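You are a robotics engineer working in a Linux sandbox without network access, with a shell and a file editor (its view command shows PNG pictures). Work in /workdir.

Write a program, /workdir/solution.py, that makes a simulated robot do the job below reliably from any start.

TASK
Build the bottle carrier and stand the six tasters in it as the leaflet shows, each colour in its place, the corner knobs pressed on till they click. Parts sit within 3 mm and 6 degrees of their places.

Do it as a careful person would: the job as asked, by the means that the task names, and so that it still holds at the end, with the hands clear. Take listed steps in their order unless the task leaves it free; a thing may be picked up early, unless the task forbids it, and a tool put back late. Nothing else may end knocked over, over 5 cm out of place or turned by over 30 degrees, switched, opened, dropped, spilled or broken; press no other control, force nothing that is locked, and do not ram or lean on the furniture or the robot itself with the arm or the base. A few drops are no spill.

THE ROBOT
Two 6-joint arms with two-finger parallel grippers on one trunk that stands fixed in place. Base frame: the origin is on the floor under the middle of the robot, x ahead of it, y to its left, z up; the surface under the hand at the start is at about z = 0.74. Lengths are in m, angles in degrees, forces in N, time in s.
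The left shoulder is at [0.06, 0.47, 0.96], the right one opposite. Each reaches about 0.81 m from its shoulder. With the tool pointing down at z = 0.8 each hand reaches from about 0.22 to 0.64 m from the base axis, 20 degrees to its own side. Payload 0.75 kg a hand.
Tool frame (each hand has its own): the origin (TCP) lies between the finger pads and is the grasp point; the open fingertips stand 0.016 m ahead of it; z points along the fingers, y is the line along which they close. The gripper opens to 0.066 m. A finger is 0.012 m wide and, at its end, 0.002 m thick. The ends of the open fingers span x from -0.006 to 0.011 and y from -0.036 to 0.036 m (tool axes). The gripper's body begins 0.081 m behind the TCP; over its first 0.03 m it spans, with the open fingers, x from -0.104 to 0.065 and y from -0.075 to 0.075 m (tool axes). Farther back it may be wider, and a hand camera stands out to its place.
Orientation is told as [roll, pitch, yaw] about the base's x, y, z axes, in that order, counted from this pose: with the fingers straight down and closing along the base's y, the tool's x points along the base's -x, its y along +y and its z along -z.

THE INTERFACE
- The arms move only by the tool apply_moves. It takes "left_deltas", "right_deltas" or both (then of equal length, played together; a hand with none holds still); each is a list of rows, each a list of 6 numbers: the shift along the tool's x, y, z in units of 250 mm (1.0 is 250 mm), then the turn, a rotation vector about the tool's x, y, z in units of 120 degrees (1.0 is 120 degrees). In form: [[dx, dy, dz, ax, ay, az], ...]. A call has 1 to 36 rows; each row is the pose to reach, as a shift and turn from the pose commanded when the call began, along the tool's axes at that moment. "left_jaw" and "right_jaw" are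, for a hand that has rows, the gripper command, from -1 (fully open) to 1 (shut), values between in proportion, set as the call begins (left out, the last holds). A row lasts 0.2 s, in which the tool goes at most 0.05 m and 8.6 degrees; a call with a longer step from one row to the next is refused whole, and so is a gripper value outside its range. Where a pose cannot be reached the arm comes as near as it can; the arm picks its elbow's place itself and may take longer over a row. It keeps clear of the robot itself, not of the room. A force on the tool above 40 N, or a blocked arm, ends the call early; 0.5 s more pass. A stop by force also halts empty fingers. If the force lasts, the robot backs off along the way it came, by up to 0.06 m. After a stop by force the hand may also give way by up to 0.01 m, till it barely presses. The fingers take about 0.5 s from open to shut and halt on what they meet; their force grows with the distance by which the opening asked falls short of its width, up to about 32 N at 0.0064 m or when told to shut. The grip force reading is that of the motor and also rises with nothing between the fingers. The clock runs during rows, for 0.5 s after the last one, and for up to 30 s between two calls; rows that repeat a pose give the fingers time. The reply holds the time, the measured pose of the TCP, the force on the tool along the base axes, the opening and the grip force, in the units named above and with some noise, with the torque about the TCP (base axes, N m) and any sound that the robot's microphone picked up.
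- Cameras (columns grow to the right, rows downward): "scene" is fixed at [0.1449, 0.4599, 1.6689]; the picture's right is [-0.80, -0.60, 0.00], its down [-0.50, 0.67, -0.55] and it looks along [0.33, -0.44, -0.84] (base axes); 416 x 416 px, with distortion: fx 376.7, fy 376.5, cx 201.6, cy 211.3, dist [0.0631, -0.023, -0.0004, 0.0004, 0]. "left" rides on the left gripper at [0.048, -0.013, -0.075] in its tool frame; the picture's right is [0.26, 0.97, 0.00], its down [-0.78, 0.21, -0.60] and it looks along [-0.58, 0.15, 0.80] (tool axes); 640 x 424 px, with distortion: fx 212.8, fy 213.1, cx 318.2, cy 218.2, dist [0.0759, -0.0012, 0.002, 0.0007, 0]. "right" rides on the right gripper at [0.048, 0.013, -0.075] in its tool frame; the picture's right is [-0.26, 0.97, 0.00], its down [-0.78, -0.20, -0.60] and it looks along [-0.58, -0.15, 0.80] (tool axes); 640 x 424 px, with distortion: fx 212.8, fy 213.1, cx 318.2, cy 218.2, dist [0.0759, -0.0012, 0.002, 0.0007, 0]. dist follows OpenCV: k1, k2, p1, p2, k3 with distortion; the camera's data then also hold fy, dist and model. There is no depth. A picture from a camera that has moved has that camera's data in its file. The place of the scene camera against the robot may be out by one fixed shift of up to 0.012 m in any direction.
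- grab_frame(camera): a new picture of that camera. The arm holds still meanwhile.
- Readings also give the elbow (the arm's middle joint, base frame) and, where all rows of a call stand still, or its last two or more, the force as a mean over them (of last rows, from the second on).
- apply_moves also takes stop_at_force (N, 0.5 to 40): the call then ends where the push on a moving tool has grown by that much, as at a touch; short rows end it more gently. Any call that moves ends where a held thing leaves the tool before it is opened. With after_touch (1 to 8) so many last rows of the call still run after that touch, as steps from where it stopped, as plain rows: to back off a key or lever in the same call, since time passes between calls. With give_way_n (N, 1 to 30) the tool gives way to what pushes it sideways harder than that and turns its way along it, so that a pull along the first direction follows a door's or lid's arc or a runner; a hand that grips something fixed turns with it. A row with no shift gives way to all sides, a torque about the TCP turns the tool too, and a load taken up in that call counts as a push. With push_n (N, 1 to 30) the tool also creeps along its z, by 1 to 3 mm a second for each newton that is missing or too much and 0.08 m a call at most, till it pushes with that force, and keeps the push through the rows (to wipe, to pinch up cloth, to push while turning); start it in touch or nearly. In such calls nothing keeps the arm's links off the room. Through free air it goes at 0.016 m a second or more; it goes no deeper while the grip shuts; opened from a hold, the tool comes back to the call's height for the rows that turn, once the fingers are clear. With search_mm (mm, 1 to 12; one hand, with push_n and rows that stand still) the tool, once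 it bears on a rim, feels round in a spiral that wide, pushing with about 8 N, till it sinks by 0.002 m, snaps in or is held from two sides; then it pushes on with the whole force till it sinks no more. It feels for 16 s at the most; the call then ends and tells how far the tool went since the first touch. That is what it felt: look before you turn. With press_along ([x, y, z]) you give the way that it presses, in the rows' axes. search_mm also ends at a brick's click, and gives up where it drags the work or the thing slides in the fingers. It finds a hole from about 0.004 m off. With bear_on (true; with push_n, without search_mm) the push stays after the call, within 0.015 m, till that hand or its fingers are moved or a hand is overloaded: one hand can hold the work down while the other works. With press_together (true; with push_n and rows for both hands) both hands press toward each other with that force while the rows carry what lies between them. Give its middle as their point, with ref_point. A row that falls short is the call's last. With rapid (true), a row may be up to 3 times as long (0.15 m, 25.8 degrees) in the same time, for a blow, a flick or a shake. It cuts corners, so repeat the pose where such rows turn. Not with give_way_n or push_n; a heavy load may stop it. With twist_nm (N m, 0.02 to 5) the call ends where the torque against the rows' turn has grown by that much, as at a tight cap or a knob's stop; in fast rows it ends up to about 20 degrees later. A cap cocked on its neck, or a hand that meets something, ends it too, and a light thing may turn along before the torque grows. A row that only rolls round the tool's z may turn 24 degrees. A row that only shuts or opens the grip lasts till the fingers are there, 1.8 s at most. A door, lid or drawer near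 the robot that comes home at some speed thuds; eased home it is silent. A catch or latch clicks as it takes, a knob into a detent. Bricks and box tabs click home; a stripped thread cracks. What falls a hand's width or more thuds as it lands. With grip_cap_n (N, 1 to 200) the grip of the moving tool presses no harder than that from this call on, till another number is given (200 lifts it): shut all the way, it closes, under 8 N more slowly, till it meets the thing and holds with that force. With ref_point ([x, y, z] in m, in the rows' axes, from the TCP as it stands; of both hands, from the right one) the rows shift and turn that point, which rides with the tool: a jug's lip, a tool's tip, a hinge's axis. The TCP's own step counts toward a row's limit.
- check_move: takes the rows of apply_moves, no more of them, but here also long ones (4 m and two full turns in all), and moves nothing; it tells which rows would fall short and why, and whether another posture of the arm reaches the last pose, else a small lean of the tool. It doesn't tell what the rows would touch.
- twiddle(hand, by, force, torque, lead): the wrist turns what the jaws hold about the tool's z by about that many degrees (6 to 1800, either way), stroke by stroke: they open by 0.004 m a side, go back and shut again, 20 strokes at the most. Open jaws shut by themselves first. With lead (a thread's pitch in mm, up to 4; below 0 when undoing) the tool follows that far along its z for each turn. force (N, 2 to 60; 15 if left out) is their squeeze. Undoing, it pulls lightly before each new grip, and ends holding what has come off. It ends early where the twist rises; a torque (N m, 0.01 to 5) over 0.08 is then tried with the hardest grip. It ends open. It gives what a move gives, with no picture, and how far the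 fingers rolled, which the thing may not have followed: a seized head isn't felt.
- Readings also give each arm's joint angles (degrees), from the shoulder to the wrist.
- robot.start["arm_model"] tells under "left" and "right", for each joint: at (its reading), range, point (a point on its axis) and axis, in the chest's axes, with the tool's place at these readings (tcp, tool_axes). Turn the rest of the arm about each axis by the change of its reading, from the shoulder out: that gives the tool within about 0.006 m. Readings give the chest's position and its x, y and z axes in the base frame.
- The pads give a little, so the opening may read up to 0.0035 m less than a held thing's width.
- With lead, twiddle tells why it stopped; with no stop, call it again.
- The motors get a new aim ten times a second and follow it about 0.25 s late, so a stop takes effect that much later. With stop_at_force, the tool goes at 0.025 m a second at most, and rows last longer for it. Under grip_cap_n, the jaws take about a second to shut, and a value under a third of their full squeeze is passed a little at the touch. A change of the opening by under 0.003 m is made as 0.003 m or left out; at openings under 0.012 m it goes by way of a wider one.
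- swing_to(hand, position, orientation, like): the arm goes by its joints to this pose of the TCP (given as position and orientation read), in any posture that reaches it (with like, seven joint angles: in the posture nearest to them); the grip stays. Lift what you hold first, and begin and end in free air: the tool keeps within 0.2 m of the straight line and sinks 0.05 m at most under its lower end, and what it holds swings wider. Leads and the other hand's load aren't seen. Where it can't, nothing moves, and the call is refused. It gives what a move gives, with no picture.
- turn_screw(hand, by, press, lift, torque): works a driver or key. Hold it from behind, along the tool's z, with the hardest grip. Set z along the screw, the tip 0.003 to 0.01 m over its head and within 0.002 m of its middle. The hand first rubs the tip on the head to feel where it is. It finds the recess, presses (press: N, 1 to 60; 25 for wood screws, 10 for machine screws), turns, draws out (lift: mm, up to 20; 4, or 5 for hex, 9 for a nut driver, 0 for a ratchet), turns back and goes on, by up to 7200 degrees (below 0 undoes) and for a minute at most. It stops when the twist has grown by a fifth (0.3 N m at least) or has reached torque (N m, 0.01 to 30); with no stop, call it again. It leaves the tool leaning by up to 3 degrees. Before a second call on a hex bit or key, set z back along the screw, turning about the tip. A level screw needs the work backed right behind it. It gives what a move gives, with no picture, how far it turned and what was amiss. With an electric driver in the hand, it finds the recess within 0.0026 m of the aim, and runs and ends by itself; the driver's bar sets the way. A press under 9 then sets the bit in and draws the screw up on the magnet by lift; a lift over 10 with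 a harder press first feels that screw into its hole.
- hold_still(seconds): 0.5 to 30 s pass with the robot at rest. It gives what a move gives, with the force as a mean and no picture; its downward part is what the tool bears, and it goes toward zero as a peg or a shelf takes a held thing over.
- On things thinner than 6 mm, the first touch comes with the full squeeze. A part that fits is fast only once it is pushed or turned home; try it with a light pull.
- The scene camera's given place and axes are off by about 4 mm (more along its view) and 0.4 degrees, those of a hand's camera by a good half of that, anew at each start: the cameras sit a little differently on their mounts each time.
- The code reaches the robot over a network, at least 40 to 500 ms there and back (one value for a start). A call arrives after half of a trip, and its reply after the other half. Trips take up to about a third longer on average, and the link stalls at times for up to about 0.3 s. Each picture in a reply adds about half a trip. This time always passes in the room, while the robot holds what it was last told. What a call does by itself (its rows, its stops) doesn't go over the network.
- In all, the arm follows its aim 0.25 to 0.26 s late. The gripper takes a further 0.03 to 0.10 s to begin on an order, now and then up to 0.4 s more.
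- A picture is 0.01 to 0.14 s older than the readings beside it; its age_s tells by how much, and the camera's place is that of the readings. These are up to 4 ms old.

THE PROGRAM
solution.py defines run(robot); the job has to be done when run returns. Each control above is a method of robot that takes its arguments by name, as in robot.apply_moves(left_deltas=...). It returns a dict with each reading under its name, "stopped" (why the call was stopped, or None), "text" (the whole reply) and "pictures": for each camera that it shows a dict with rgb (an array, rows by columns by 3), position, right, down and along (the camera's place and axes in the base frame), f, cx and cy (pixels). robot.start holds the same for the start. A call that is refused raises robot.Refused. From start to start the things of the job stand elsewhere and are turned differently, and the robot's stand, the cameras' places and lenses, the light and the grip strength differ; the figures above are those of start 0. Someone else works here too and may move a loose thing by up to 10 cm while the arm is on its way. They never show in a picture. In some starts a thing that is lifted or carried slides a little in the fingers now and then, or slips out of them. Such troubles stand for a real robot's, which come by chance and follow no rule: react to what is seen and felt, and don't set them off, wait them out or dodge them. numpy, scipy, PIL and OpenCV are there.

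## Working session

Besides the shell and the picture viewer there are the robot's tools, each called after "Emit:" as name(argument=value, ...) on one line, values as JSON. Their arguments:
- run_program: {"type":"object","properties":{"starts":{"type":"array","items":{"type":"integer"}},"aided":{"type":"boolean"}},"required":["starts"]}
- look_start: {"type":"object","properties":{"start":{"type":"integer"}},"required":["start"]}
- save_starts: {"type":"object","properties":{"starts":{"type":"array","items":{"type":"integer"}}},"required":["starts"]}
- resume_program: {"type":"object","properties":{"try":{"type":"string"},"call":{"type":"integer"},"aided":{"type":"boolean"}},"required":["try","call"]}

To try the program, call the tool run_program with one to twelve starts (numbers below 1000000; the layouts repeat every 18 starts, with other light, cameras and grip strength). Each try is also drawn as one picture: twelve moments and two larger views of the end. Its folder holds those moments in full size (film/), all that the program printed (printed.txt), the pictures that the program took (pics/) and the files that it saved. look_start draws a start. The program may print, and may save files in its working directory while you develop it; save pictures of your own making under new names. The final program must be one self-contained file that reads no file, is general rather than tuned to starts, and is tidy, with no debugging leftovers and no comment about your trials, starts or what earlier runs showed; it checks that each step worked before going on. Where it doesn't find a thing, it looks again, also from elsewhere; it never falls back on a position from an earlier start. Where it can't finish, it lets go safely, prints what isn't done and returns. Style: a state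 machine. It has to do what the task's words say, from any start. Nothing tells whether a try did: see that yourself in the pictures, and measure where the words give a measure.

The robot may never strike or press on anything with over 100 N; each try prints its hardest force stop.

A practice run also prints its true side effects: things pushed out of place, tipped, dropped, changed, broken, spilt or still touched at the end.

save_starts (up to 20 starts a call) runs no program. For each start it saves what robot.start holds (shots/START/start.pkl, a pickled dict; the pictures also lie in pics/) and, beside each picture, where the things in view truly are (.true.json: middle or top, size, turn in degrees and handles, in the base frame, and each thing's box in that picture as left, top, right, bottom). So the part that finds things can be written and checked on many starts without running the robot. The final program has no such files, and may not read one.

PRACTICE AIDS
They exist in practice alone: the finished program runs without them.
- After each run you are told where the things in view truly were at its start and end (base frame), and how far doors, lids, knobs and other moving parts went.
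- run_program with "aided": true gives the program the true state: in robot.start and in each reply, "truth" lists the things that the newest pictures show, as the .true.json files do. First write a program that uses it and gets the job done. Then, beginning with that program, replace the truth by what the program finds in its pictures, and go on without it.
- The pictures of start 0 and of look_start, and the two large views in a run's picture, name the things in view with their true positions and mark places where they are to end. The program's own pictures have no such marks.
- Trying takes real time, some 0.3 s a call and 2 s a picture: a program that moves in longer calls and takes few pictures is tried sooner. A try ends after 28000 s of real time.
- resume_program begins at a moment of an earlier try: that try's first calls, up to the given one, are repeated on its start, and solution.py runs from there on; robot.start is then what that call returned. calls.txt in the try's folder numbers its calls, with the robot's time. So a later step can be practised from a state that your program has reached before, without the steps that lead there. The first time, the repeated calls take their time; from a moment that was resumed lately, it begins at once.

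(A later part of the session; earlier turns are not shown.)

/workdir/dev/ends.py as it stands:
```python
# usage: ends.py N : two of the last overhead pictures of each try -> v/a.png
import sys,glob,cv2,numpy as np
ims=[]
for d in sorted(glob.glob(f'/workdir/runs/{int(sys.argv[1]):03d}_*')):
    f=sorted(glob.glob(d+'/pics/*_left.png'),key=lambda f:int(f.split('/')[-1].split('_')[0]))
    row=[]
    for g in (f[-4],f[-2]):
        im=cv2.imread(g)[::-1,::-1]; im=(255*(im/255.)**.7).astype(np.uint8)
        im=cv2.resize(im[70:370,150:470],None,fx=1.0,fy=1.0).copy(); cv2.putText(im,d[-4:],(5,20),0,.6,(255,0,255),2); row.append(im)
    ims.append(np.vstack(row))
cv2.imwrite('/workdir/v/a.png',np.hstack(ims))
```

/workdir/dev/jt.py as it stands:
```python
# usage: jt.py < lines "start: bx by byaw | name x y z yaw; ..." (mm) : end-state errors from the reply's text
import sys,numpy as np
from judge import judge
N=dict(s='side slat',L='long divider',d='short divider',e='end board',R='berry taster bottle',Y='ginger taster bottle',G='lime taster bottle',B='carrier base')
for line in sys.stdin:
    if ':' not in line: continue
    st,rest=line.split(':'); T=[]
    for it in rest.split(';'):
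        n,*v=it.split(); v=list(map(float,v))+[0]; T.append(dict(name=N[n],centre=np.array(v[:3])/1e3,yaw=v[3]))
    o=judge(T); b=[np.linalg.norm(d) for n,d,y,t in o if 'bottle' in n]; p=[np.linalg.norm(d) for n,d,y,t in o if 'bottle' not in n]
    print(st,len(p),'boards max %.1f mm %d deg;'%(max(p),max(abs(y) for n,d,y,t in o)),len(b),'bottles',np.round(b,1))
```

View /workdir/v/a.png

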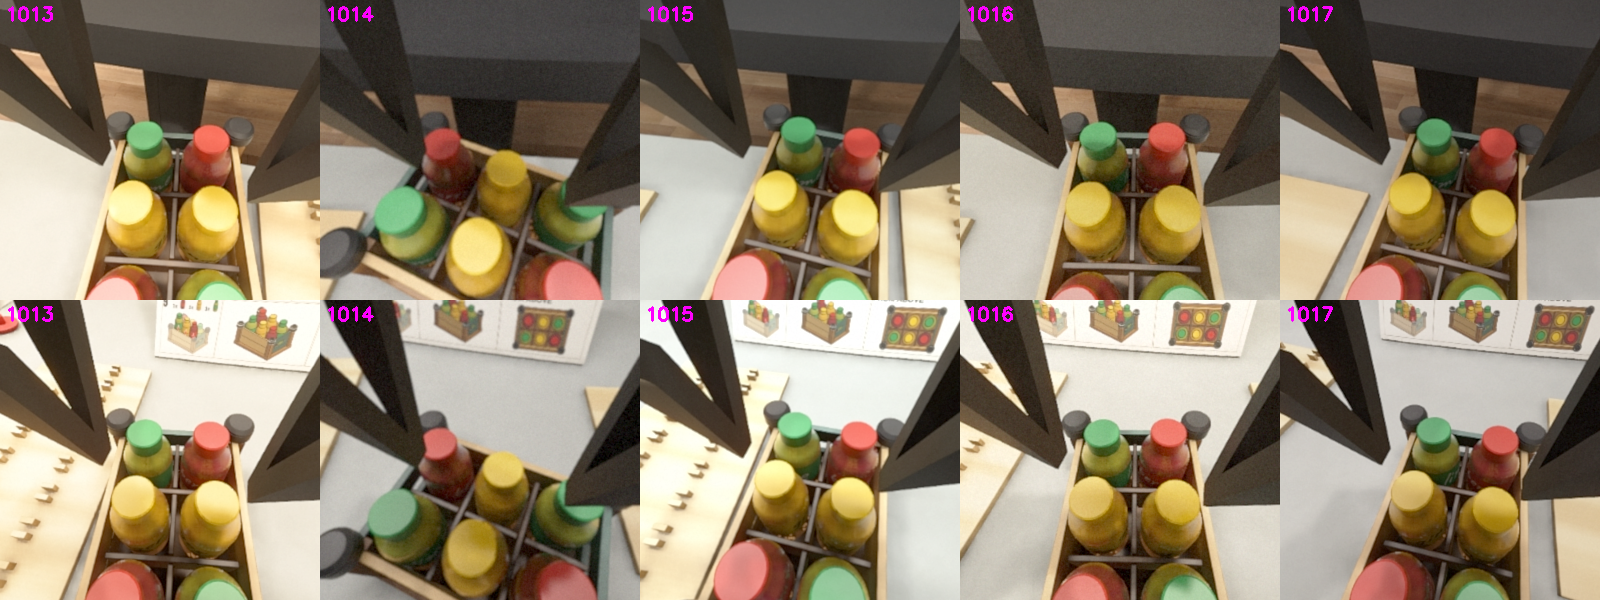

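View /workdir/runs/052_start1015/film.png

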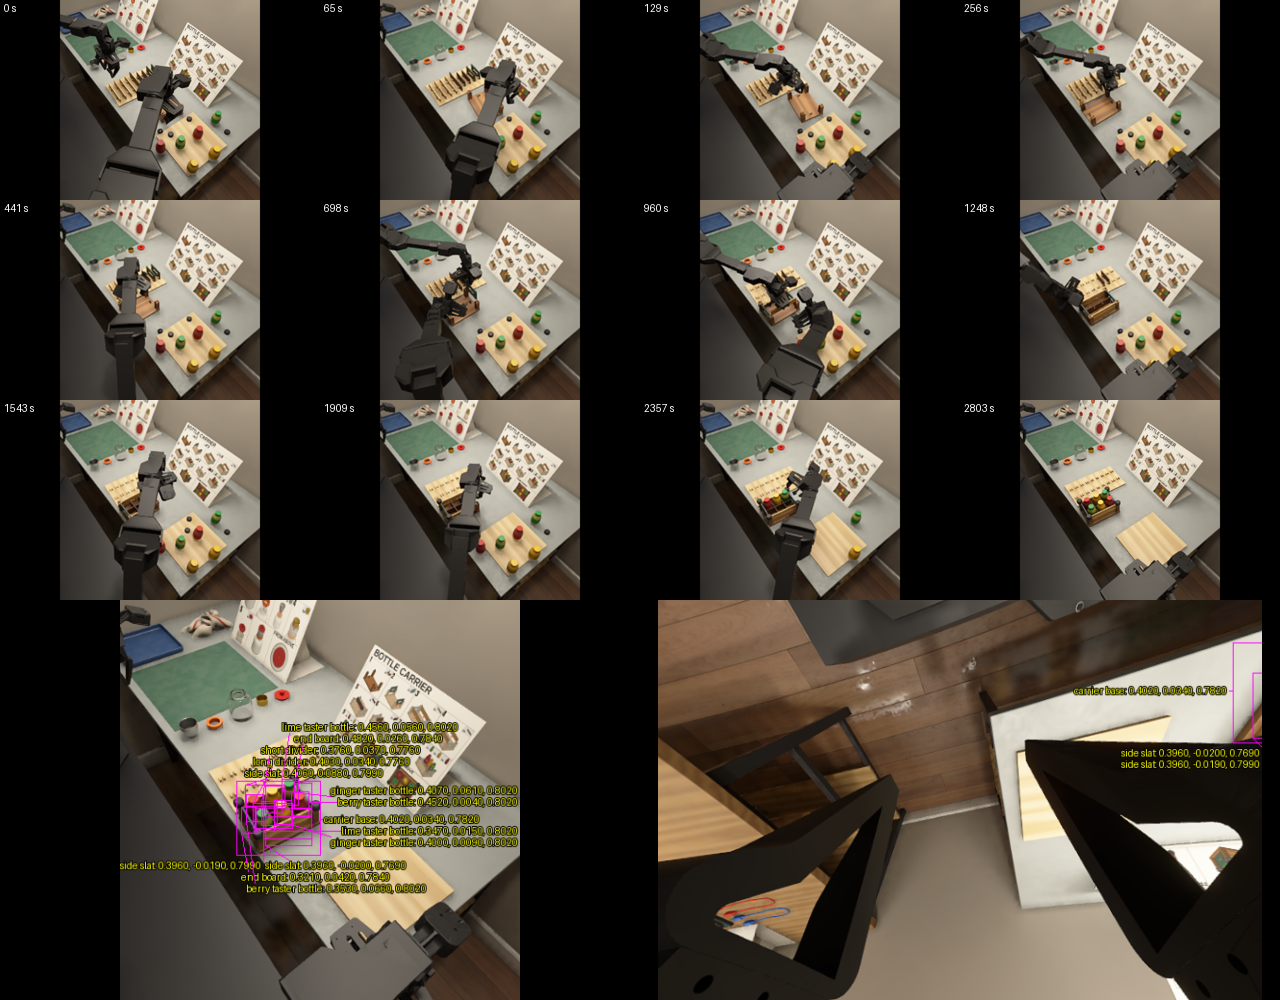

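Emit:
run_program(starts=[1018,1019,1020,1021,1022])

```text
start 1018: the program ran to its end; ended at 2997 s after 1160 calls; force stops 0; side effects: none; picture: runs/053_start1018/film.png
truly, at the start (base frame, m): carrier base middle [0.425, 0.036, 0.782], turned -24.0 degrees; side slat middle [0.29, 0.326, 0.765], turned -89.0 degrees; side slat middle [0.326, 0.327, 0.765], turned -89.0 degrees; side slat middle [0.362, 0.328, 0.765], turned -89.0 degrees; side slat middle [0.398, 0.329, 0.765], turned -89.0 degrees; long divider middle [0.434, 0.329, 0.772], turned -89.0 degrees; short divider middle [0.47, 0.33, 0.772], turned -89.0 degrees; short divider middle [0.506, 0.331, 0.772], turned -89.0 degrees; end board middle [0.542, 0.332, 0.78], turned -89.0 degrees; end board middle [0.578, 0.332, 0.78], turned -89.0 degrees; berry taster bottle middle [0.616, -0.24, 0.788], turned -12.0 degrees; ginger taster bottle middle [0.436, -0.35, 0.798], turned -79.0 degrees; lime taster bottle middle [0.51, -0.312, 0.798], turned 138.0 degrees; lime taster bottle middle [0.427, -0.245, 0.798], turned 92.0 degrees; ginger taster bottle middle [0.563, -0.39, 0.798], turned -55.0 degrees; berry taster bottle middle [0.306, -0.264, 0.788], turned 178.0 degrees
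truly, at the end (base frame, m): carrier base middle [0.358, 0.06, 0.782], turned 1.0 degrees; side slat middle [0.357, 0.114, 0.769], turned 0.0 degrees; side slat middle [0.358, 0.006, 0.769], turned 1.0 degrees; side slat middle [0.357, 0.115, 0.799], turned 1.0 degrees; side slat middle [0.358, 0.006, 0.799], turned 1.0 degrees; long divider middle [0.358, 0.06, 0.776], turned 0.0 degrees; short divider middle [0.384, 0.06, 0.776], turned 90.0 degrees; short divider middle [0.331, 0.06, 0.776], turned 91.0 degrees; end board middle [0.277, 0.059, 0.784], turned 91.0 degrees; end board middle [0.439, 0.061, 0.784], turned 91.0 degrees; berry taster bottle middle [0.304, 0.086, 0.802], turned 19.0 degrees; ginger taster bottle middle [0.357, 0.034, 0.802], turned -49.0 degrees; lime taster bottle middle [0.306, 0.032, 0.802], turned 142.0 degrees; lime taster bottle middle [0.411, 0.086, 0.802], turned -14.0 degrees; ginger taster bottle middle [0.358, 0.085, 0.802], turned 170.0 degrees; berry taster bottle middle [0.411, 0.034, 0.802], turned -157.0 degrees
bring: the right arm didn't get there: stopped in row 7 (right hand): the held thing left the tool; the commanded pose is now the measured one
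pick: the right arm didn't get there: stopped in row 6 (right hand): the held thing left the tool; the commanded pose is now the measured one

start 1019: the program ran to its end; ended at 2191 s after 956 calls; force stops 0; side effects: none; picture: runs/053_start1019/film.png
truly, at the start (base frame, m): carrier base middle [0.567, -0.012, 0.782], turned -31.0 degrees; side slat middle [0.368, 0.345, 0.765], turned -94.0 degrees; side slat middle [0.404, 0.342, 0.765], turned -94.0 degrees; side slat middle [0.439, 0.34, 0.765], turned -94.0 degrees; side slat middle [0.475, 0.337, 0.765], turned -94.0 degrees; long divider middle [0.511, 0.335, 0.772], turned -94.0 degrees; short divider middle [0.547, 0.332, 0.772], turned -94.0 degrees; short divider middle [0.583, 0.33, 0.772], turned -94.0 degrees; end board middle [0.619, 0.327, 0.78], turned -94.0 degrees; end board middle [0.655, 0.324, 0.78], turned -94.0 degrees; berry taster bottle middle [0.677, -0.318, 0.788], turned -71.0 degrees; ginger taster bottle middle [0.519, -0.292, 0.798], turned -110.0 degrees; lime taster bottle middle [0.607, -0.276, 0.798], turned -166.0 degrees; lime taster bottle middle [0.541, -0.205, 0.798], turned -56.0 degrees; ginger taster bottle middle [0.437, -0.163, 0.798], turned 9.0 degrees; berry taster bottle middle [0.358, -0.315, 0.788], turned 86.0 degrees
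truly, at the end (base frame, m): carrier base middle [0.381, 0.075, 0.782], turned -90.0 degrees; side slat middle [0.435, 0.075, 0.769], turned -89.0 degrees; side slat middle [0.327, 0.074, 0.769], turned -90.0 degrees; side slat middle [0.435, 0.075, 0.799], turned -89.0 degrees; side slat middle [0.327, 0.074, 0.799], turned -89.0 degrees; long divider middle [0.382, 0.075, 0.776], turned -90.0 degrees; short divider middle [0.381, 0.048, 0.776], turned -179.0 degrees; short divider middle [0.381, 0.101, 0.776], turned 1.0 degrees; end board middle [0.38, 0.155, 0.784], turned -180.0 degrees; end board middle [0.382, -0.006, 0.784], turned 0.0 degrees; berry taster bottle middle [0.356, 0.021, 0.802], turned -86.0 degrees; ginger taster bottle middle [0.354, 0.074, 0.802], turned 115.0 degrees; lime taster bottle middle [0.355, 0.128, 0.802], turned -16.0 degrees; lime taster bottle middle [0.408, 0.022, 0.802], turned -41.0 degrees; ginger taster bottle middle [0.408, 0.075, 0.802], turned 70.0 degrees; berry taster bottle middle [0.407, 0.128, 0.802], turned -50.0 degrees

start 1020: the program ran to its end; ended at 2785 s after 1104 calls; force stops 0; side effects: none; picture: runs/053_start1020/film.png
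truly, at the start (base frame, m): carrier base middle [0.479, 0.083, 0.782], turned 66.0 degrees; side slat middle [0.394, 0.339, 0.765], turned -87.0 degrees; side slat middle [0.43, 0.341, 0.765], turned -87.0 degrees; side slat middle [0.466, 0.343, 0.765], turned -87.0 degrees; side slat middle [0.502, 0.344, 0.765], turned -87.0 degrees; long divider middle [0.538, 0.346, 0.772], turned -87.0 degrees; short divider middle [0.574, 0.348, 0.772], turned -87.0 degrees; short divider middle [0.61, 0.35, 0.772], turned -87.0 degrees; end board middle [0.646, 0.352, 0.78], turned -87.0 degrees; end board middle [0.682, 0.354, 0.78], turned -87.0 degrees; berry taster bottle middle [0.408, -0.107, 0.788], turned -49.0 degrees; ginger taster bottle middle [0.523, -0.307, 0.798], turned 154.0 degrees; lime taster bottle middle [0.715, -0.306, 0.788], turned -165.0 degrees; lime taster bottle middle [0.56, -0.181, 0.798], turned -176.0 degrees; ginger taster bottle middle [0.647, -0.215, 0.798], turned 97.0 degrees; berry taster bottle middle [0.394, -0.186, 0.788], turned -169.0 degrees
truly, at the end (base frame, m): carrier base middle [0.438, 0.116, 0.782], turned 90.0 degrees; side slat middle [0.492, 0.115, 0.769], turned -90.0 degrees; side slat middle [0.384, 0.116, 0.769], turned -90.0 degrees; side slat middle [0.492, 0.116, 0.799], turned -90.0 degrees; side slat middle [0.384, 0.116, 0.799], turned -91.0 degrees; long divider middle [0.438, 0.114, 0.776], turned -90.0 degrees; short divider middle [0.438, 0.141, 0.776], turned 0.0 degrees; short divider middle [0.438, 0.088, 0.776], turned 2.0 degrees; end board middle [0.439, 0.196, 0.784], turned 179.0 degrees; end board middle [0.437, 0.035, 0.784], turned 0.0 degrees; berry taster bottle middle [0.465, 0.169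, 0.802], turned -139.0 degrees; ginger taster bottle middle [0.412, 0.115, 0.802], turned -42.0 degrees; lime taster bottle middle [0.414, 0.167, 0.802], turned -134.0 degrees; lime taster bottle middle [0.464, 0.062, 0.802], turned -41.0 degrees; ginger taster bottle middle [0.465, 0.115, 0.802], turned -23.0 degrees; berry taster bottle middle [0.412, 0.062, 0.802], turned -139.0 degrees

start 1021: the program ran to its end; ended at 2270 s after 934 calls; force stops 0; side effects: none; picture: runs/053_start1021/film.png
truly, at the start (base frame, m): carrier base middle [0.409, 0.088, 0.782], turned 20.0 degrees; side slat middle [0.317, 0.32, 0.765], turned -85.0 degrees; side slat middle [0.353, 0.323, 0.765], turned -85.0 degrees; side slat middle [0.389, 0.326, 0.765], turned -85.0 degrees; side slat middle [0.425, 0.33, 0.765], turned -85.0 degrees; long divider middle [0.46, 0.333, 0.772], turned -85.0 degrees; short divider middle [0.496, 0.336, 0.772], turned -85.0 degrees; short divider middle [0.532, 0.339, 0.772], turned -85.0 degrees; end board middle [0.568, 0.343, 0.78], turned -85.0 degrees; end board middle [0.604, 0.346, 0.78], turned -85.0 degrees; berry taster bottle middle [0.641, -0.066, 0.78], turned 74.0 degrees; ginger taster bottle middle [0.661, -0.236, 0.762], turned -86.0 degrees; lime taster bottle middle [0.474, -0.156, 0.798], turned 28.0 degrees; lime taster bottle middle [0.517, -0.057, 0.798], turned -14.0 degrees; ginger taster bottle middle [0.283, -0.194, 0.788], turned -79.0 degrees; berry taster bottle middle [0.302, -0.26, 0.788], turned 172.0 degrees
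truly, at the end (base frame, m): carrier base middle [0.361, 0.048, 0.782], turned 7.0 degrees; side slat middle [0.354, 0.102, 0.769], turned 7.0 degrees; side slat middle [0.367, -0.006, 0.769], turned 7.0 degrees; side slat middle [0.354, 0.102, 0.799], turned 7.0 degrees; side slat middle [0.367, -0.006, 0.799], turned 7.0 degrees; long divider middle [0.361, 0.049, 0.776], turned 7.0 degrees; short divider middle [0.335, 0.045, 0.776], turned 97.0 degrees; short divider middle [0.388, 0.052, 0.776], turned 97.0 degrees; end board middle [0.281, 0.038, 0.784], turned -83.0 degrees; end board middle [0.441, 0.058, 0.784], turned 97.0 degrees; berry taster bottle middle [0.416, 0.03, 0.802], turned 106.0 degrees; ginger taster bottle middle [0.366, 0.022, 0.802], turned 33.0 degrees; lime taster bottle middle [0.312, 0.016, 0.802], turned 28.0 degrees; lime taster bottle middle [0.409, 0.081, 0.802], turned 76.0 degrees; ginger taster bottle middle [0.358, 0.075, 0.802], turned -169.0 degrees; berry taster bottle middle [0.306, 0.068, 0.802], turned 82.0 degrees

start 1022: the program ran to its end; ended at 2576 s after 1070 calls; force stops 0; side effects: none; picture: runs/053_start1022/film.png
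truly, at the start (base frame, m): carrier base middle [0.45, 0.026, 0.782], turned 68.0 degrees; side slat middle [0.301, 0.32, 0.765], turned -87.0 degrees; side slat middle [0.337, 0.322, 0.765], turned -87.0 degrees; side slat middle [0.373, 0.324, 0.765], turned -87.0 degrees; side slat middle [0.409, 0.326, 0.765], turned -87.0 degrees; long divider middle [0.445, 0.328, 0.772], turned -87.0 degrees; short divider middle [0.481, 0.33, 0.772], turned -87.0 degrees; short divider middle [0.517, 0.332, 0.772], turned -87.0 degrees; end board middle [0.553, 0.334, 0.78], turned -87.0 degrees; end board middle [0.589, 0.336, 0.78], turned -87.0 degrees; berry taster bottle middle [0.29, -0.114, 0.762], turned -128.0 degrees; ginger taster bottle middle [0.292, -0.373, 0.788], turned 59.0 degrees; lime taster bottle middle [0.692, -0.28, 0.762], turned -90.0 degrees; lime taster bottle middle [0.418, -0.231, 0.798], turned 130.0 degrees; ginger taster bottle middle [0.538, -0.342, 0.798], turned -34.0 degrees; berry taster bottle middle [0.276, -0.208, 0.762], turned 93.0 degrees
truly, at the end (base frame, m): carrier base middle [0.363, 0.046, 0.782], turned 61.0 degrees; side slat middle [0.41, 0.02, 0.769], turned -119.0 degrees; side slat middle [0.315, 0.072, 0.769], turned -119.0 degrees; side slat middle [0.41, 0.02, 0.799], turned -119.0 degrees; side slat middle [0.315, 0.073, 0.799], turned -119.0 degrees; long divider middle [0.364, 0.046, 0.776], turned -119.0 degrees; short divider middle [0.376, 0.069, 0.776], turned 152.0 degrees; short divider middle [0.351, 0.023, 0.776], turned 150.0 degrees; end board middle [0.402, 0.117, 0.784], turned -29.0 degrees; end board middle [0.324, -0.024, 0.784], turned -29.0 degrees; berry taster bottle middle [0.412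, 0.081, 0.802], turned -125.0 degrees; ginger taster bottle middle [0.341, 0.059, 0.802], turned 73.0 degrees; lime taster bottle middle [0.365, 0.105, 0.802], turned 180.0 degrees; lime taster bottle middle [0.361, -0.012, 0.802], turned 130.0 degrees; ginger taster bottle middle [0.385, 0.034, 0.802], turned -139.0 degrees; berry taster bottle middle [0.314, 0.014, 0.802], turned 67.0 degrees
```

```bash
cd /workdir/dev; python jt.py <<'E'
1018: B 358 60 782 1; s 357 114 769 0; s 358 6 769 1; s 357 115 799 1; s 358 6 799 1; L 358 60 776 0; d 384 60 776 90; d 331 60 776 91; e 277 59 784 91; e 439 61 784 91; R 304 86 802; Y 357 34 802; G 306 32 802; G 411 86 802; Y 358 85 802; R 411 34 802
1019: B 381 75 782 -90; s 435 75 769 -89; s 327 74 769 -90; s 435 75 799 -89; s 327 74 799 -89; L 382 75 776 -90; d 381 48 776 -179; d 381 101 776 1; e 380 155 784 -180; e 382 -6 784 0; R 356 21 802; Y 354 74 802; G 355 128 802; G 408 22 802; Y 408 75 802; R 407 128 802
1020: B 438 116 782 90; s 492 115 769 -90; s 384 116 769 -90; s 492 116 799 -90; s 384 116 799 -91; L 438 114 776 -90; d 438 141 776 0; d 438 88 776 2; e 439 196 784 179; e 437 35 784 0; R 465 169 802; Y 412 115 802; G 414 167 802; G 464 62 802; Y 465 115 802; R 412 62 802
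1021: B 361 48 782 7; s 354 102 769 7; s 367 -6 769 7; s 354 102 799 7; s 367 -6 799 7; L 361 49 776 7; d 335 45 776 97; d 388 52 776 97; e 281 38 784 -83; e 441 58 784 97; R 416 30 802; Y 366 22 802; G 312 16 802; G 409 81 802; Y 358 75 802; R 306 68 802
1022: B 363 46 782 61; s 410 20 769 -119; s 315 72 769 -119; s 410 20 799 -119; s 315 73 799 -119; L 364 46 776 -119; d 376 69 776 152; d 351 23 776 150; e 402 117 784 -29; e 324 -24 784 -29; R 412 81 802; Y 341 59 802; G 365 105 802; G 361 -12 802; Y 385 34 802; R 314 14 802
E
python ends.py 53
```

```text
1018 9 boards max 1.0 mm 1 deg; 6 bottles [1.3 1.5 0.9 1.5 1.3 0.7]
1019 9 boards max 1.2 mm 1 deg; 6 bottles [2.  1.3 0.6 0.9 0.8 0.6]
1020 9 boards max 2.0 mm 2 deg; 6 bottles [0.9 1.1 2.7 1.5 1.3 1.5]
1021 9 boards max 1.3 mm 0 deg; 6 bottles [1.7 1.8 0.5 1.1 1.  0.5]
1022 9 boards max 1.0 mm 1 deg; 6 bottles [1.9 1.  0.6 0.8 1.2 1.3]
```

View /workdir/v/a.png

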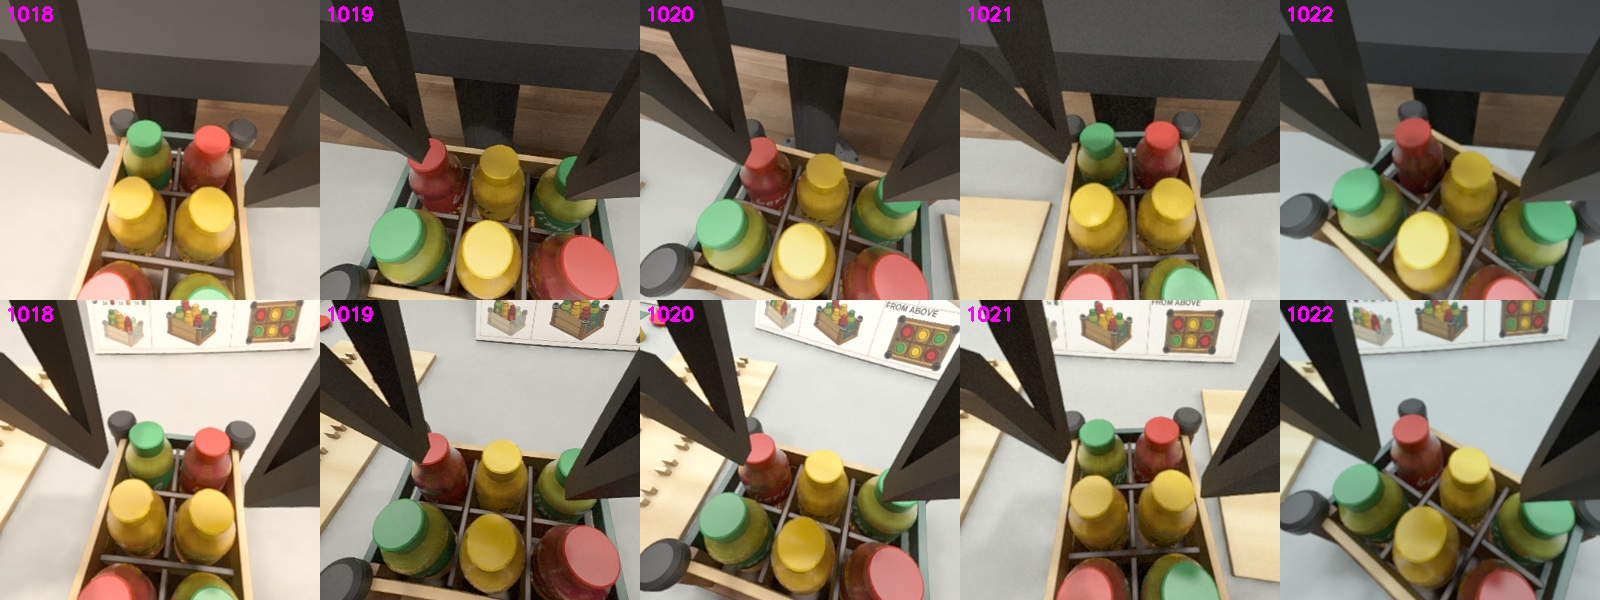

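Emit:
run_program(starts=[1023,1024,1025,1034,1040])

```text
start 1023: the program ran to its end; ended at 2910 s after 1107 calls; force stops 0; side effects: none; picture: runs/054_start1023/film.png
truly, at the start (base frame, m): carrier base middle [0.503, 0.011, 0.782], turned 66.0 degrees; side slat middle [0.31, 0.246, 0.765], turned -80.0 degrees; side slat middle [0.346, 0.252, 0.765], turned -80.0 degrees; side slat middle [0.381, 0.258, 0.765], turned -80.0 degrees; side slat middle [0.417, 0.264, 0.765], turned -80.0 degrees; long divider middle [0.452, 0.27, 0.772], turned -80.0 degrees; short divider middle [0.488, 0.276, 0.772], turned -80.0 degrees; short divider middle [0.523, 0.282, 0.772], turned -80.0 degrees; end board middle [0.559, 0.288, 0.78], turned -80.0 degrees; end board middle [0.594, 0.294, 0.78], turned -80.0 degrees; berry taster bottle middle [0.342, -0.28, 0.798], turned -50.0 degrees; ginger taster bottle middle [0.619, -0.43, 0.788], turned 101.0 degrees; lime taster bottle middle [0.543, -0.315, 0.798], turned 0.0 degrees; lime taster bottle middle [0.437, -0.248, 0.798], turned -55.0 degrees; ginger taster bottle middle [0.355, -0.12, 0.762], turned 2.0 degrees; berry taster bottle middle [0.47, -0.351, 0.798], turned 21.0 degrees
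truly, at the end (base frame, m): carrier base middle [0.379, 0.032, 0.782], turned -8.0 degrees; side slat middle [0.386, 0.085, 0.769], turned -8.0 degrees; side slat middle [0.372, -0.021, 0.769], turned -8.0 degrees; side slat middle [0.386, 0.086, 0.799], turned -8.0 degrees; side slat middle [0.372, -0.021, 0.799], turned -8.0 degrees; long divider middle [0.38, 0.032, 0.776], turned -8.0 degrees; short divider middle [0.406, 0.028, 0.776], turned 82.0 degrees; short divider middle [0.354, 0.035, 0.776], turned 81.0 degrees; end board middle [0.299, 0.043, 0.784], turned 82.0 degrees; end board middle [0.459, 0.021, 0.784], turned 82.0 degrees; berry taster bottle middle [0.428, -0.002, 0.802], turned 141.0 degrees; ginger taster bottle middle [0.383, 0.058, 0.802], turned 146.0 degrees; lime taster bottle middle [0.436, 0.051, 0.802], turned 23.0 degrees; lime taster bottle middle [0.325, 0.015, 0.802], turned -55.0 degrees; ginger taster bottle middle [0.375, 0.006, 0.802], turned -173.0 degrees; berry taster bottle middle [0.331, 0.066, 0.802], turned -73.0 degrees
inspect: the base isn't where it was
pick: the knob isn't where it was

start 1024: the program ran to its end; ended at 2395 s after 1104 calls; force stops 0; side effects: none; picture: runs/054_start1024/film.png
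truly, at the start (base frame, m): carrier base middle [0.523, 0.001, 0.782], turned 68.0 degrees; side slat middle [0.31, 0.325, 0.765], turned -88.0 degrees; side slat middle [0.346, 0.326, 0.765], turned -88.0 degrees; side slat middle [0.382, 0.327, 0.765], turned -88.0 degrees; side slat middle [0.418, 0.328, 0.765], turned -88.0 degrees; long divider middle [0.454, 0.329, 0.772], turned -88.0 degrees; short divider middle [0.49, 0.33, 0.772], turned -88.0 degrees; short divider middle [0.526, 0.331, 0.772], turned -88.0 degrees; end board middle [0.562, 0.332, 0.78], turned -88.0 degrees; end board middle [0.598, 0.333, 0.78], turned -88.0 degrees; berry taster bottle middle [0.444, -0.198, 0.798], turned 92.0 degrees; ginger taster bottle middle [0.364, -0.384, 0.798], turned 154.0 degrees; lime taster bottle middle [0.522, -0.38, 0.798], turned -102.0 degrees; lime taster bottle middle [0.624, -0.277, 0.788], turned 60.0 degrees; ginger taster bottle middle [0.529, -0.172, 0.798], turned 161.0 degrees; berry taster bottle middle [0.463, -0.265, 0.798], turned 0.0 degrees
truly, at the end (base frame, m): carrier base middle [0.36, 0.041, 0.782], turned 67.0 degrees; side slat middle [0.409, 0.019, 0.769], turned -113.0 degrees; side slat middle [0.31, 0.062, 0.769], turned -113.0 degrees; side slat middle [0.41, 0.02, 0.799], turned -113.0 degrees; side slat middle [0.31, 0.062, 0.799], turned -113.0 degrees; long divider middle [0.36, 0.04, 0.776], turned -113.0 degrees; short divider middle [0.349, 0.016, 0.776], turned 157.0 degrees; short divider middle [0.37, 0.064, 0.776], turned -23.0 degrees; end board middle [0.392, 0.115, 0.784], turned -23.0 degrees; end board middle [0.328, -0.033, 0.784], turned 157.0 degrees; berry taster bottle middle [0.314, 0.004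, 0.802], turned 92.0 degrees; ginger taster bottle middle [0.385, 0.03, 0.802], turned -162.0 degrees; lime taster bottle middle [0.362, -0.018, 0.802], turned -102.0 degrees; lime taster bottle middle [0.356, 0.1, 0.802], turned 90.0 degrees; ginger taster bottle middle [0.336, 0.05, 0.802], turned -157.0 degrees; berry taster bottle middle [0.404, 0.078, 0.802], turned 45.0 degrees
bring: the right arm didn't get there: stopped in row 7 (right hand): the held thing left the tool; the commanded pose is now the measured one

start 1025: the program ran to its end; ended at 3077 s after 1268 calls; force stops 0; side effects: none; picture: runs/054_start1025/film.png
truly, at the start (base frame, m): carrier base middle [0.49, 0.146, 0.782], turned -134.0 degrees; side slat middle [0.315, 0.374, 0.765], turned -88.0 degrees; side slat middle [0.351, 0.375, 0.765], turned -88.0 degrees; side slat middle [0.387, 0.377, 0.765], turned -88.0 degrees; side slat middle [0.423, 0.378, 0.765], turned -88.0 degrees; long divider middle [0.459, 0.38, 0.772], turned -88.0 degrees; short divider middle [0.495, 0.381, 0.772], turned -88.0 degrees; short divider middle [0.531, 0.382, 0.772], turned -88.0 degrees; end board middle [0.567, 0.384, 0.78], turned -88.0 degrees; end board middle [0.603, 0.385, 0.78], turned -88.0 degrees; berry taster bottle middle [0.535, -0.257, 0.798], turned -56.0 degrees; ginger taster bottle middle [0.461, -0.327, 0.798], turned -25.0 degrees; lime taster bottle middle [0.301, -0.335, 0.788], turned 91.0 degrees; lime taster bottle middle [0.578, -0.108, 0.798], turned -80.0 degrees; ginger taster bottle middle [0.625, -0.287, 0.788], turned -156.0 degrees; berry taster bottle middle [0.258, -0.211, 0.762], turned -88.0 degrees
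truly, at the end (base frame, m): carrier base middle [0.366, 0.059, 0.782], turned -126.0 degrees; side slat middle [0.323, 0.09, 0.769], turned 54.0 degrees; side slat middle [0.41, 0.028, 0.769], turned -126.0 degrees; side slat middle [0.322, 0.091, 0.799], turned 54.0 degrees; side slat middle [0.41, 0.027, 0.799], turned 54.0 degrees; long divider middle [0.367, 0.06, 0.776], turned 54.0 degrees; short divider middle [0.351, 0.038, 0.776], turned -35.0 degrees; short divider middle [0.382, 0.081, 0.776], turned -35.0 degrees; end board middle [0.32, -0.006, 0.784], turned 144.0 degrees; end board middle [0.413, 0.124, 0.784], turned -36.0 degrees; berry taster bottle middle [0.314, 0.032, 0.802], turned -57.0 degrees; ginger taster bottle middle [0.345, 0.075, 0.802], turned 20.0 degrees; lime taster bottle middle [0.357, 0.002, 0.802], turned 91.0 degrees; lime taster bottle middle [0.375, 0.116, 0.802], turned -20.0 degrees; ginger taster bottle middle [0.388, 0.043, 0.802], turned -126.0 degrees; berry taster bottle middle [0.419, 0.087, 0.802], turned 11.0 degrees
place_base: the base isn't where it was

start 1034: the program ran to its end; ended at 2703 s after 1172 calls; force stops 0; side effects: none; picture: runs/054_start1034/film.png
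truly, at the start (base frame, m): carrier base middle [0.405, 0.046, 0.782], turned 11.0 degrees; side slat middle [0.314, 0.311, 0.765], turned -96.0 degrees; side slat middle [0.35, 0.307, 0.765], turned -96.0 degrees; side slat middle [0.385, 0.304, 0.765], turned -96.0 degrees; side slat middle [0.421, 0.3, 0.765], turned -96.0 degrees; long divider middle [0.457, 0.297, 0.772], turned -96.0 degrees; short divider middle [0.493, 0.293, 0.772], turned -96.0 degrees; short divider middle [0.529, 0.29, 0.772], turned -96.0 degrees; end board middle [0.565, 0.286, 0.78], turned -96.0 degrees; end board middle [0.6, 0.283, 0.78], turned -96.0 degrees; berry taster bottle middle [0.485, -0.314, 0.798], turned -52.0 degrees; ginger taster bottle middle [0.693, -0.327, 0.762], turned -94.0 degrees; lime taster bottle middle [0.424, -0.054, 0.765], turned -8.0 degrees; lime taster bottle middle [0.586, -0.249, 0.798], turned 156.0 degrees; ginger taster bottle middle [0.337, -0.302, 0.788], turned -154.0 degrees; berry taster bottle middle [0.454, -0.193, 0.798], turned -122.0 degrees
truly, at the end (base frame, m): carrier base middle [0.354, 0.039, 0.782], turned 4.0 degrees; side slat middle [0.35, 0.093, 0.769], turned 4.0 degrees; side slat middle [0.358, -0.015, 0.769], turned 4.0 degrees; side slat middle [0.35, 0.093, 0.799], turned 4.0 degrees; side slat middle [0.358, -0.015, 0.799], turned 4.0 degrees; long divider middle [0.355, 0.039, 0.776], turned 4.0 degrees; short divider middle [0.329, 0.037, 0.776], turned -85.0 degrees; short divider middle [0.381, 0.041, 0.776], turned 94.0 degrees; end board middle [0.273, 0.033, 0.784], turned -86.0 degrees; end board middle [0.435, 0.044, 0.784], turned 94.0 degrees; berry taster bottle middle [0.409, 0.015, 0.802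], turned 158.0 degrees; ginger taster bottle middle [0.356, 0.013, 0.802], turned 54.0 degrees; lime taster bottle middle [0.303, 0.008, 0.802], turned -68.0 degrees; lime taster bottle middle [0.406, 0.07, 0.802], turned -174.0 degrees; ginger taster bottle middle [0.353, 0.064, 0.802], turned -125.0 degrees; berry taster bottle middle [0.3, 0.062, 0.802], turned -107.0 degrees

start 1040: the program ran to its end; ended at 2976 s after 1110 calls; force stops 0; side effects: none; picture: runs/054_start1040/film.png
truly, at the start (base frame, m): carrier base middle [0.45, 0.026, 0.782], turned 68.0 degrees; side slat middle [0.301, 0.32, 0.765], turned -87.0 degrees; side slat middle [0.337, 0.322, 0.765], turned -87.0 degrees; side slat middle [0.373, 0.324, 0.765], turned -87.0 degrees; side slat middle [0.409, 0.326, 0.765], turned -87.0 degrees; long divider middle [0.445, 0.328, 0.772], turned -87.0 degrees; short divider middle [0.481, 0.33, 0.772], turned -87.0 degrees; short divider middle [0.517, 0.332, 0.772], turned -87.0 degrees; end board middle [0.553, 0.334, 0.78], turned -87.0 degrees; end board middle [0.589, 0.336, 0.78], turned -87.0 degrees; berry taster bottle middle [0.29, -0.114, 0.762], turned -128.0 degrees; ginger taster bottle middle [0.292, -0.372, 0.788], turned 59.0 degrees; lime taster bottle middle [0.692, -0.28, 0.762], turned -90.0 degrees; lime taster bottle middle [0.418, -0.231, 0.798], turned 130.0 degrees; ginger taster bottle middle [0.538, -0.342, 0.798], turned -34.0 degrees; berry taster bottle middle [0.276, -0.208, 0.762], turned 93.0 degrees
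truly, at the end (base frame, m): carrier base middle [0.358, 0.046, 0.782], turned 61.0 degrees; side slat middle [0.406, 0.02, 0.769], turned -119.0 degrees; side slat middle [0.311, 0.072, 0.769], turned -119.0 degrees; side slat middle [0.405, 0.02, 0.799], turned -119.0 degrees; side slat middle [0.31, 0.072, 0.799], turned -119.0 degrees; long divider middle [0.358, 0.047, 0.776], turned -119.0 degrees; short divider middle [0.37, 0.07, 0.776], turned -31.0 degrees; short divider middle [0.345, 0.023, 0.776], turned 151.0 degrees; end board middle [0.396, 0.117, 0.784], turned -29.0 degrees; end board middle [0.319, -0.024, 0.784], turned -29.0 degrees; berry taster bottle middle [0.405, 0.08, 0.802], turned -124.0 degrees; ginger taster bottle middle [0.334, 0.058, 0.802], turned -31.0 degrees; lime taster bottle middle [0.359, 0.105, 0.802], turned 104.0 degrees; lime taster bottle middle [0.356, -0.013, 0.802], turned 130.0 degrees; ginger taster bottle middle [0.38, 0.034, 0.802], turned -139.0 degrees; berry taster bottle middle [0.31, 0.013, 0.802], turned 63.0 degrees
pick: the fingers missed the green bottle
```

```bash
cd /workdir/dev; python jt.py <<'E'
1023: B 379 32 782 -8; s 386 85 769 -8; s 372 -21 769 -8; s 386 86 799 -8; s 372 -21 799 -8; L 380 32 776 -8; d 406 28 776 82; d 354 35 776 81; e 299 43 784 82; e 459 21 784 82; R 428 -2 802; Y 383 58 802; G 436 51 802; G 325 15 802; Y 375 6 802; R 331 66 802
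1024: B 360 41 782 67; s 409 19 769 -113; s 310 62 769 -113; s 410 20 799 -113; s 310 62 799 -113; L 360 40 776 -113; d 349 16 776 157; d 370 64 776 -23; e 392 115 784 -23; e 328 -33 784 157; R 314 4 802; Y 385 30 802; G 362 -18 802; G 356 100 802; Y 336 50 802; R 404 78 802
1025: B 366 59 782 -126; s 323 90 769 54; s 410 28 769 -126; s 322 91 799 54; s 410 27 799 54; L 367 60 776 54; d 351 38 776 -35; d 382 81 776 -35; e 320 -6 784 144; e 413 124 784 -36; R 314 32 802; Y 345 75 802; G 357 2 802; G 375 116 802; Y 388 43 802; R 419 87 802
1034: B 354 39 782 4; s 350 93 769 4; s 358 -15 769 4; s 350 93 799 4; s 358 -15 799 4; L 355 39 776 4; d 329 37 776 -85; d 381 41 776 94; e 273 33 784 -86; e 435 44 784 94; R 409 15 802; Y 356 13 802; G 303 8 802; G 406 70 802; Y 353 64 802; R 300 62 802
1040: B 358 46 782 61; s 406 20 769 -119; s 311 72 769 -119; s 405 20 799 -119; s 310 72 799 -119; L 358 47 776 -119; d 370 70 776 -31; d 345 23 776 151; e 396 117 784 -29; e 319 -24 784 -29; R 405 80 802; Y 334 58 802; G 359 105 802; G 356 -13 802; Y 380 34 802; R 310 13 802
E
cat > ends2.py <<'E'
# the four last overhead pictures, uncropped, of the given run folders -> v/a.png
import sys,glob,cv2,numpy as np
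rows=[]
for d in sys.argv[1:]:
    f=sorted(glob.glob(f'/workdir/runs/*_start{d}/pics/*_left.png'),key=lambda f:int(f.split('/')[-1].split('_')[0]))
    row=[]
    for g in f[-4:]:
        im=cv2.imread(g)[::-1,::-1]; im=(255*(im/255.)**.7).astype(np.uint8)
        im=cv2.resize(im[120:424,80:540],None,fx=.7,fy=.7,interpolation=cv2.INTER_AREA).copy(); cv2.putText(im,d,(5,20),0,.6,(255,0,255),2); row.append(im)
    rows.append(np.hstack(row))
cv2.imwrite('/workdir/v/a.png',np.vstack(rows))
E
python ends2.py 1019 1020 1023 1024 1025 1034 1040; md5sum ../solution.py; grep -n "swing" ../runs/054_start1023/calls.txt ../runs/054_start1040/calls.txt ../runs/054_start1025/calls.txt
```

```text
1023 9 boards max 1.2 mm 1 deg; 6 bottles [1.  0.4 1.4 2.4 0.4 0.8]
1024 9 boards max 1.2 mm 0 deg; 6 bottles [1.7 1.1 1.7 0.6 1.3 1.3]
1025 9 boards max 1.5 mm 1 deg; 6 bottles [0.2 0.6 1.1 1.1 1.  1.3]
1034 9 boards max 1.2 mm 1 deg; 6 bottles [1.7 0.3 1.3 1.9 1.5 0.6]
1040 9 boards max 1.3 mm 2 deg; 6 bottles [1.6 1.3 1.5 0.6 1.2 0.5]
5d9a48ab2f99d6ceb49d682289d891f2  ../solution.py
../runs/054_start1023/calls.txt:1:1 2.1 s swing_to
../runs/054_start1023/calls.txt:2:2 4.2 s swing_to
../runs/054_start1023/calls.txt:731:731 1884.2 s swing_to
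../runs/054_start1023/calls.txt:735:735 1892.3 s swing_to
../runs/054_start1040/calls.txt:1:1 1.9 s swing_to
../runs/054_start1040/calls.txt:2:2 4.0 s swing_to
../runs/054_start1040/calls.txt:1021:1021 2717.8 s swing_to
../runs/054_start1040/calls.txt:1025:1025 2723.7 s swing_to
../runs/054_start1025/calls.txt:1:1 1.7 s swing_to
../runs/054_start1025/calls.txt:2:2 3.7 s swing_to
../runs/054_start1025/calls.txt:161:161 538.1 s swing_to
../runs/054_start1025/calls.txt:165:165 542.8 s swing_to
```

View /workdir/v/a.png

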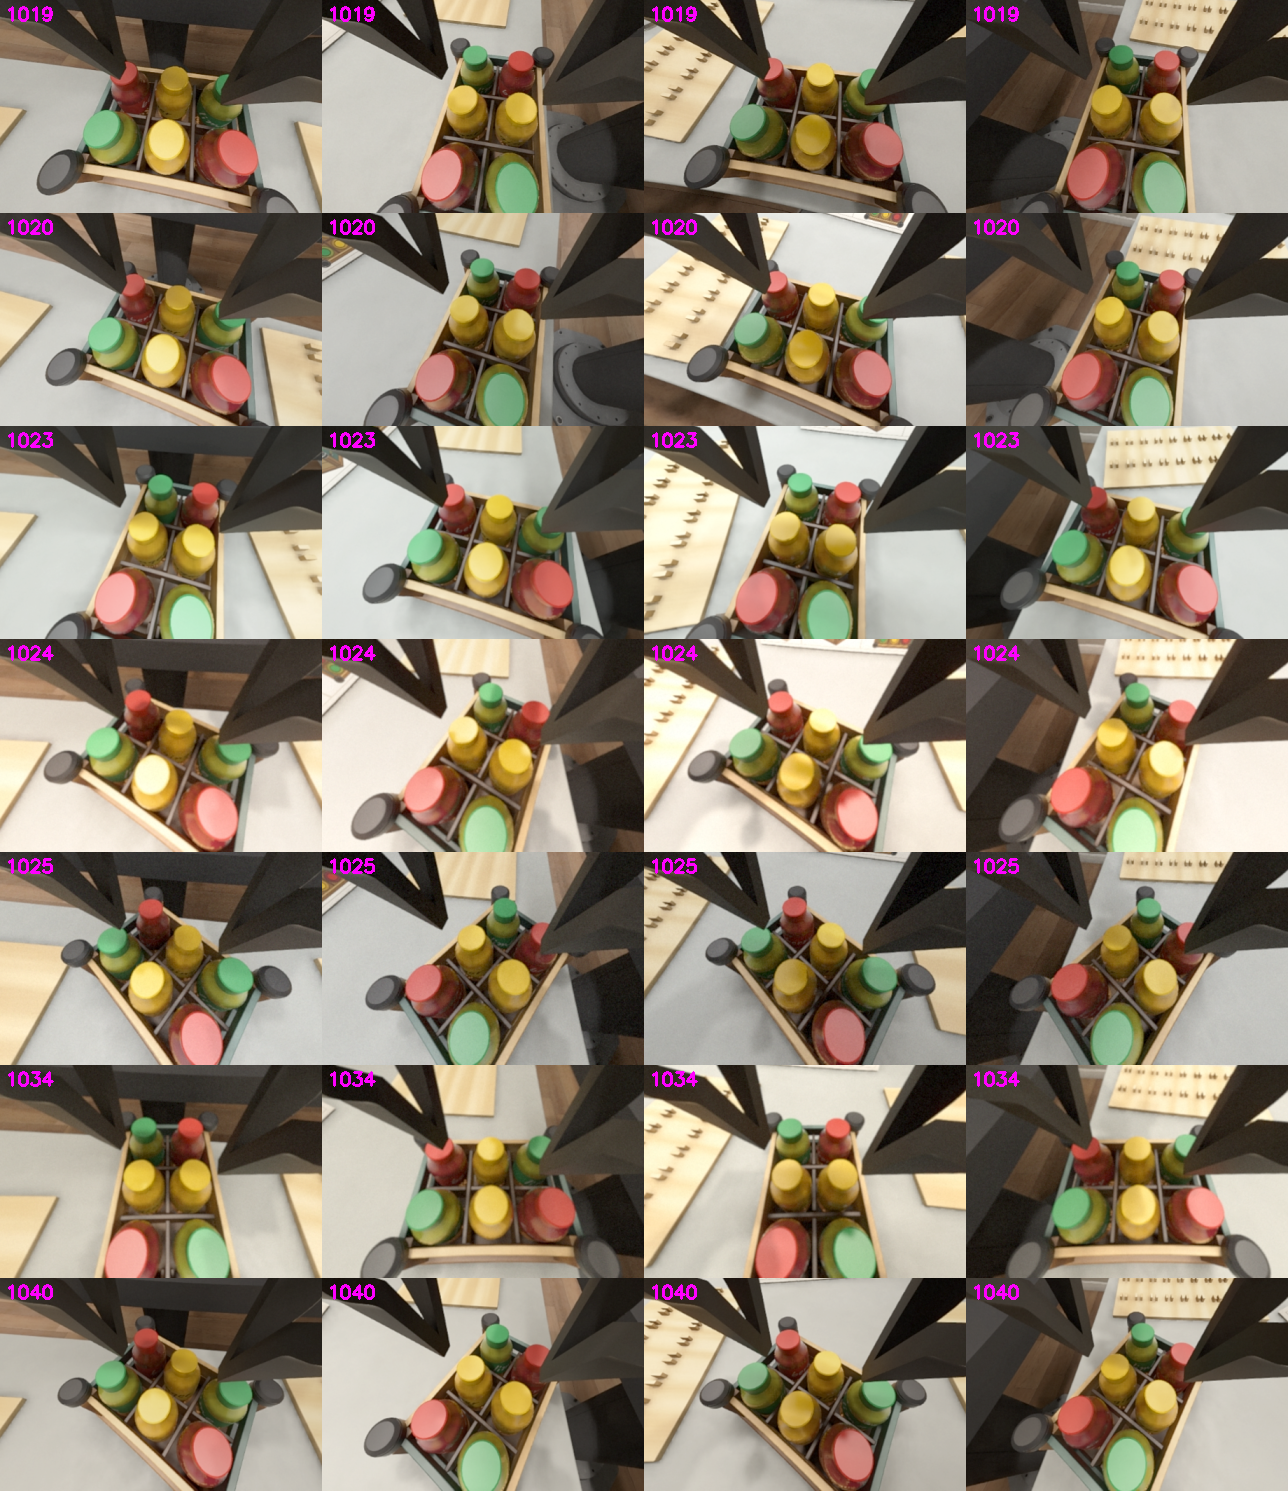

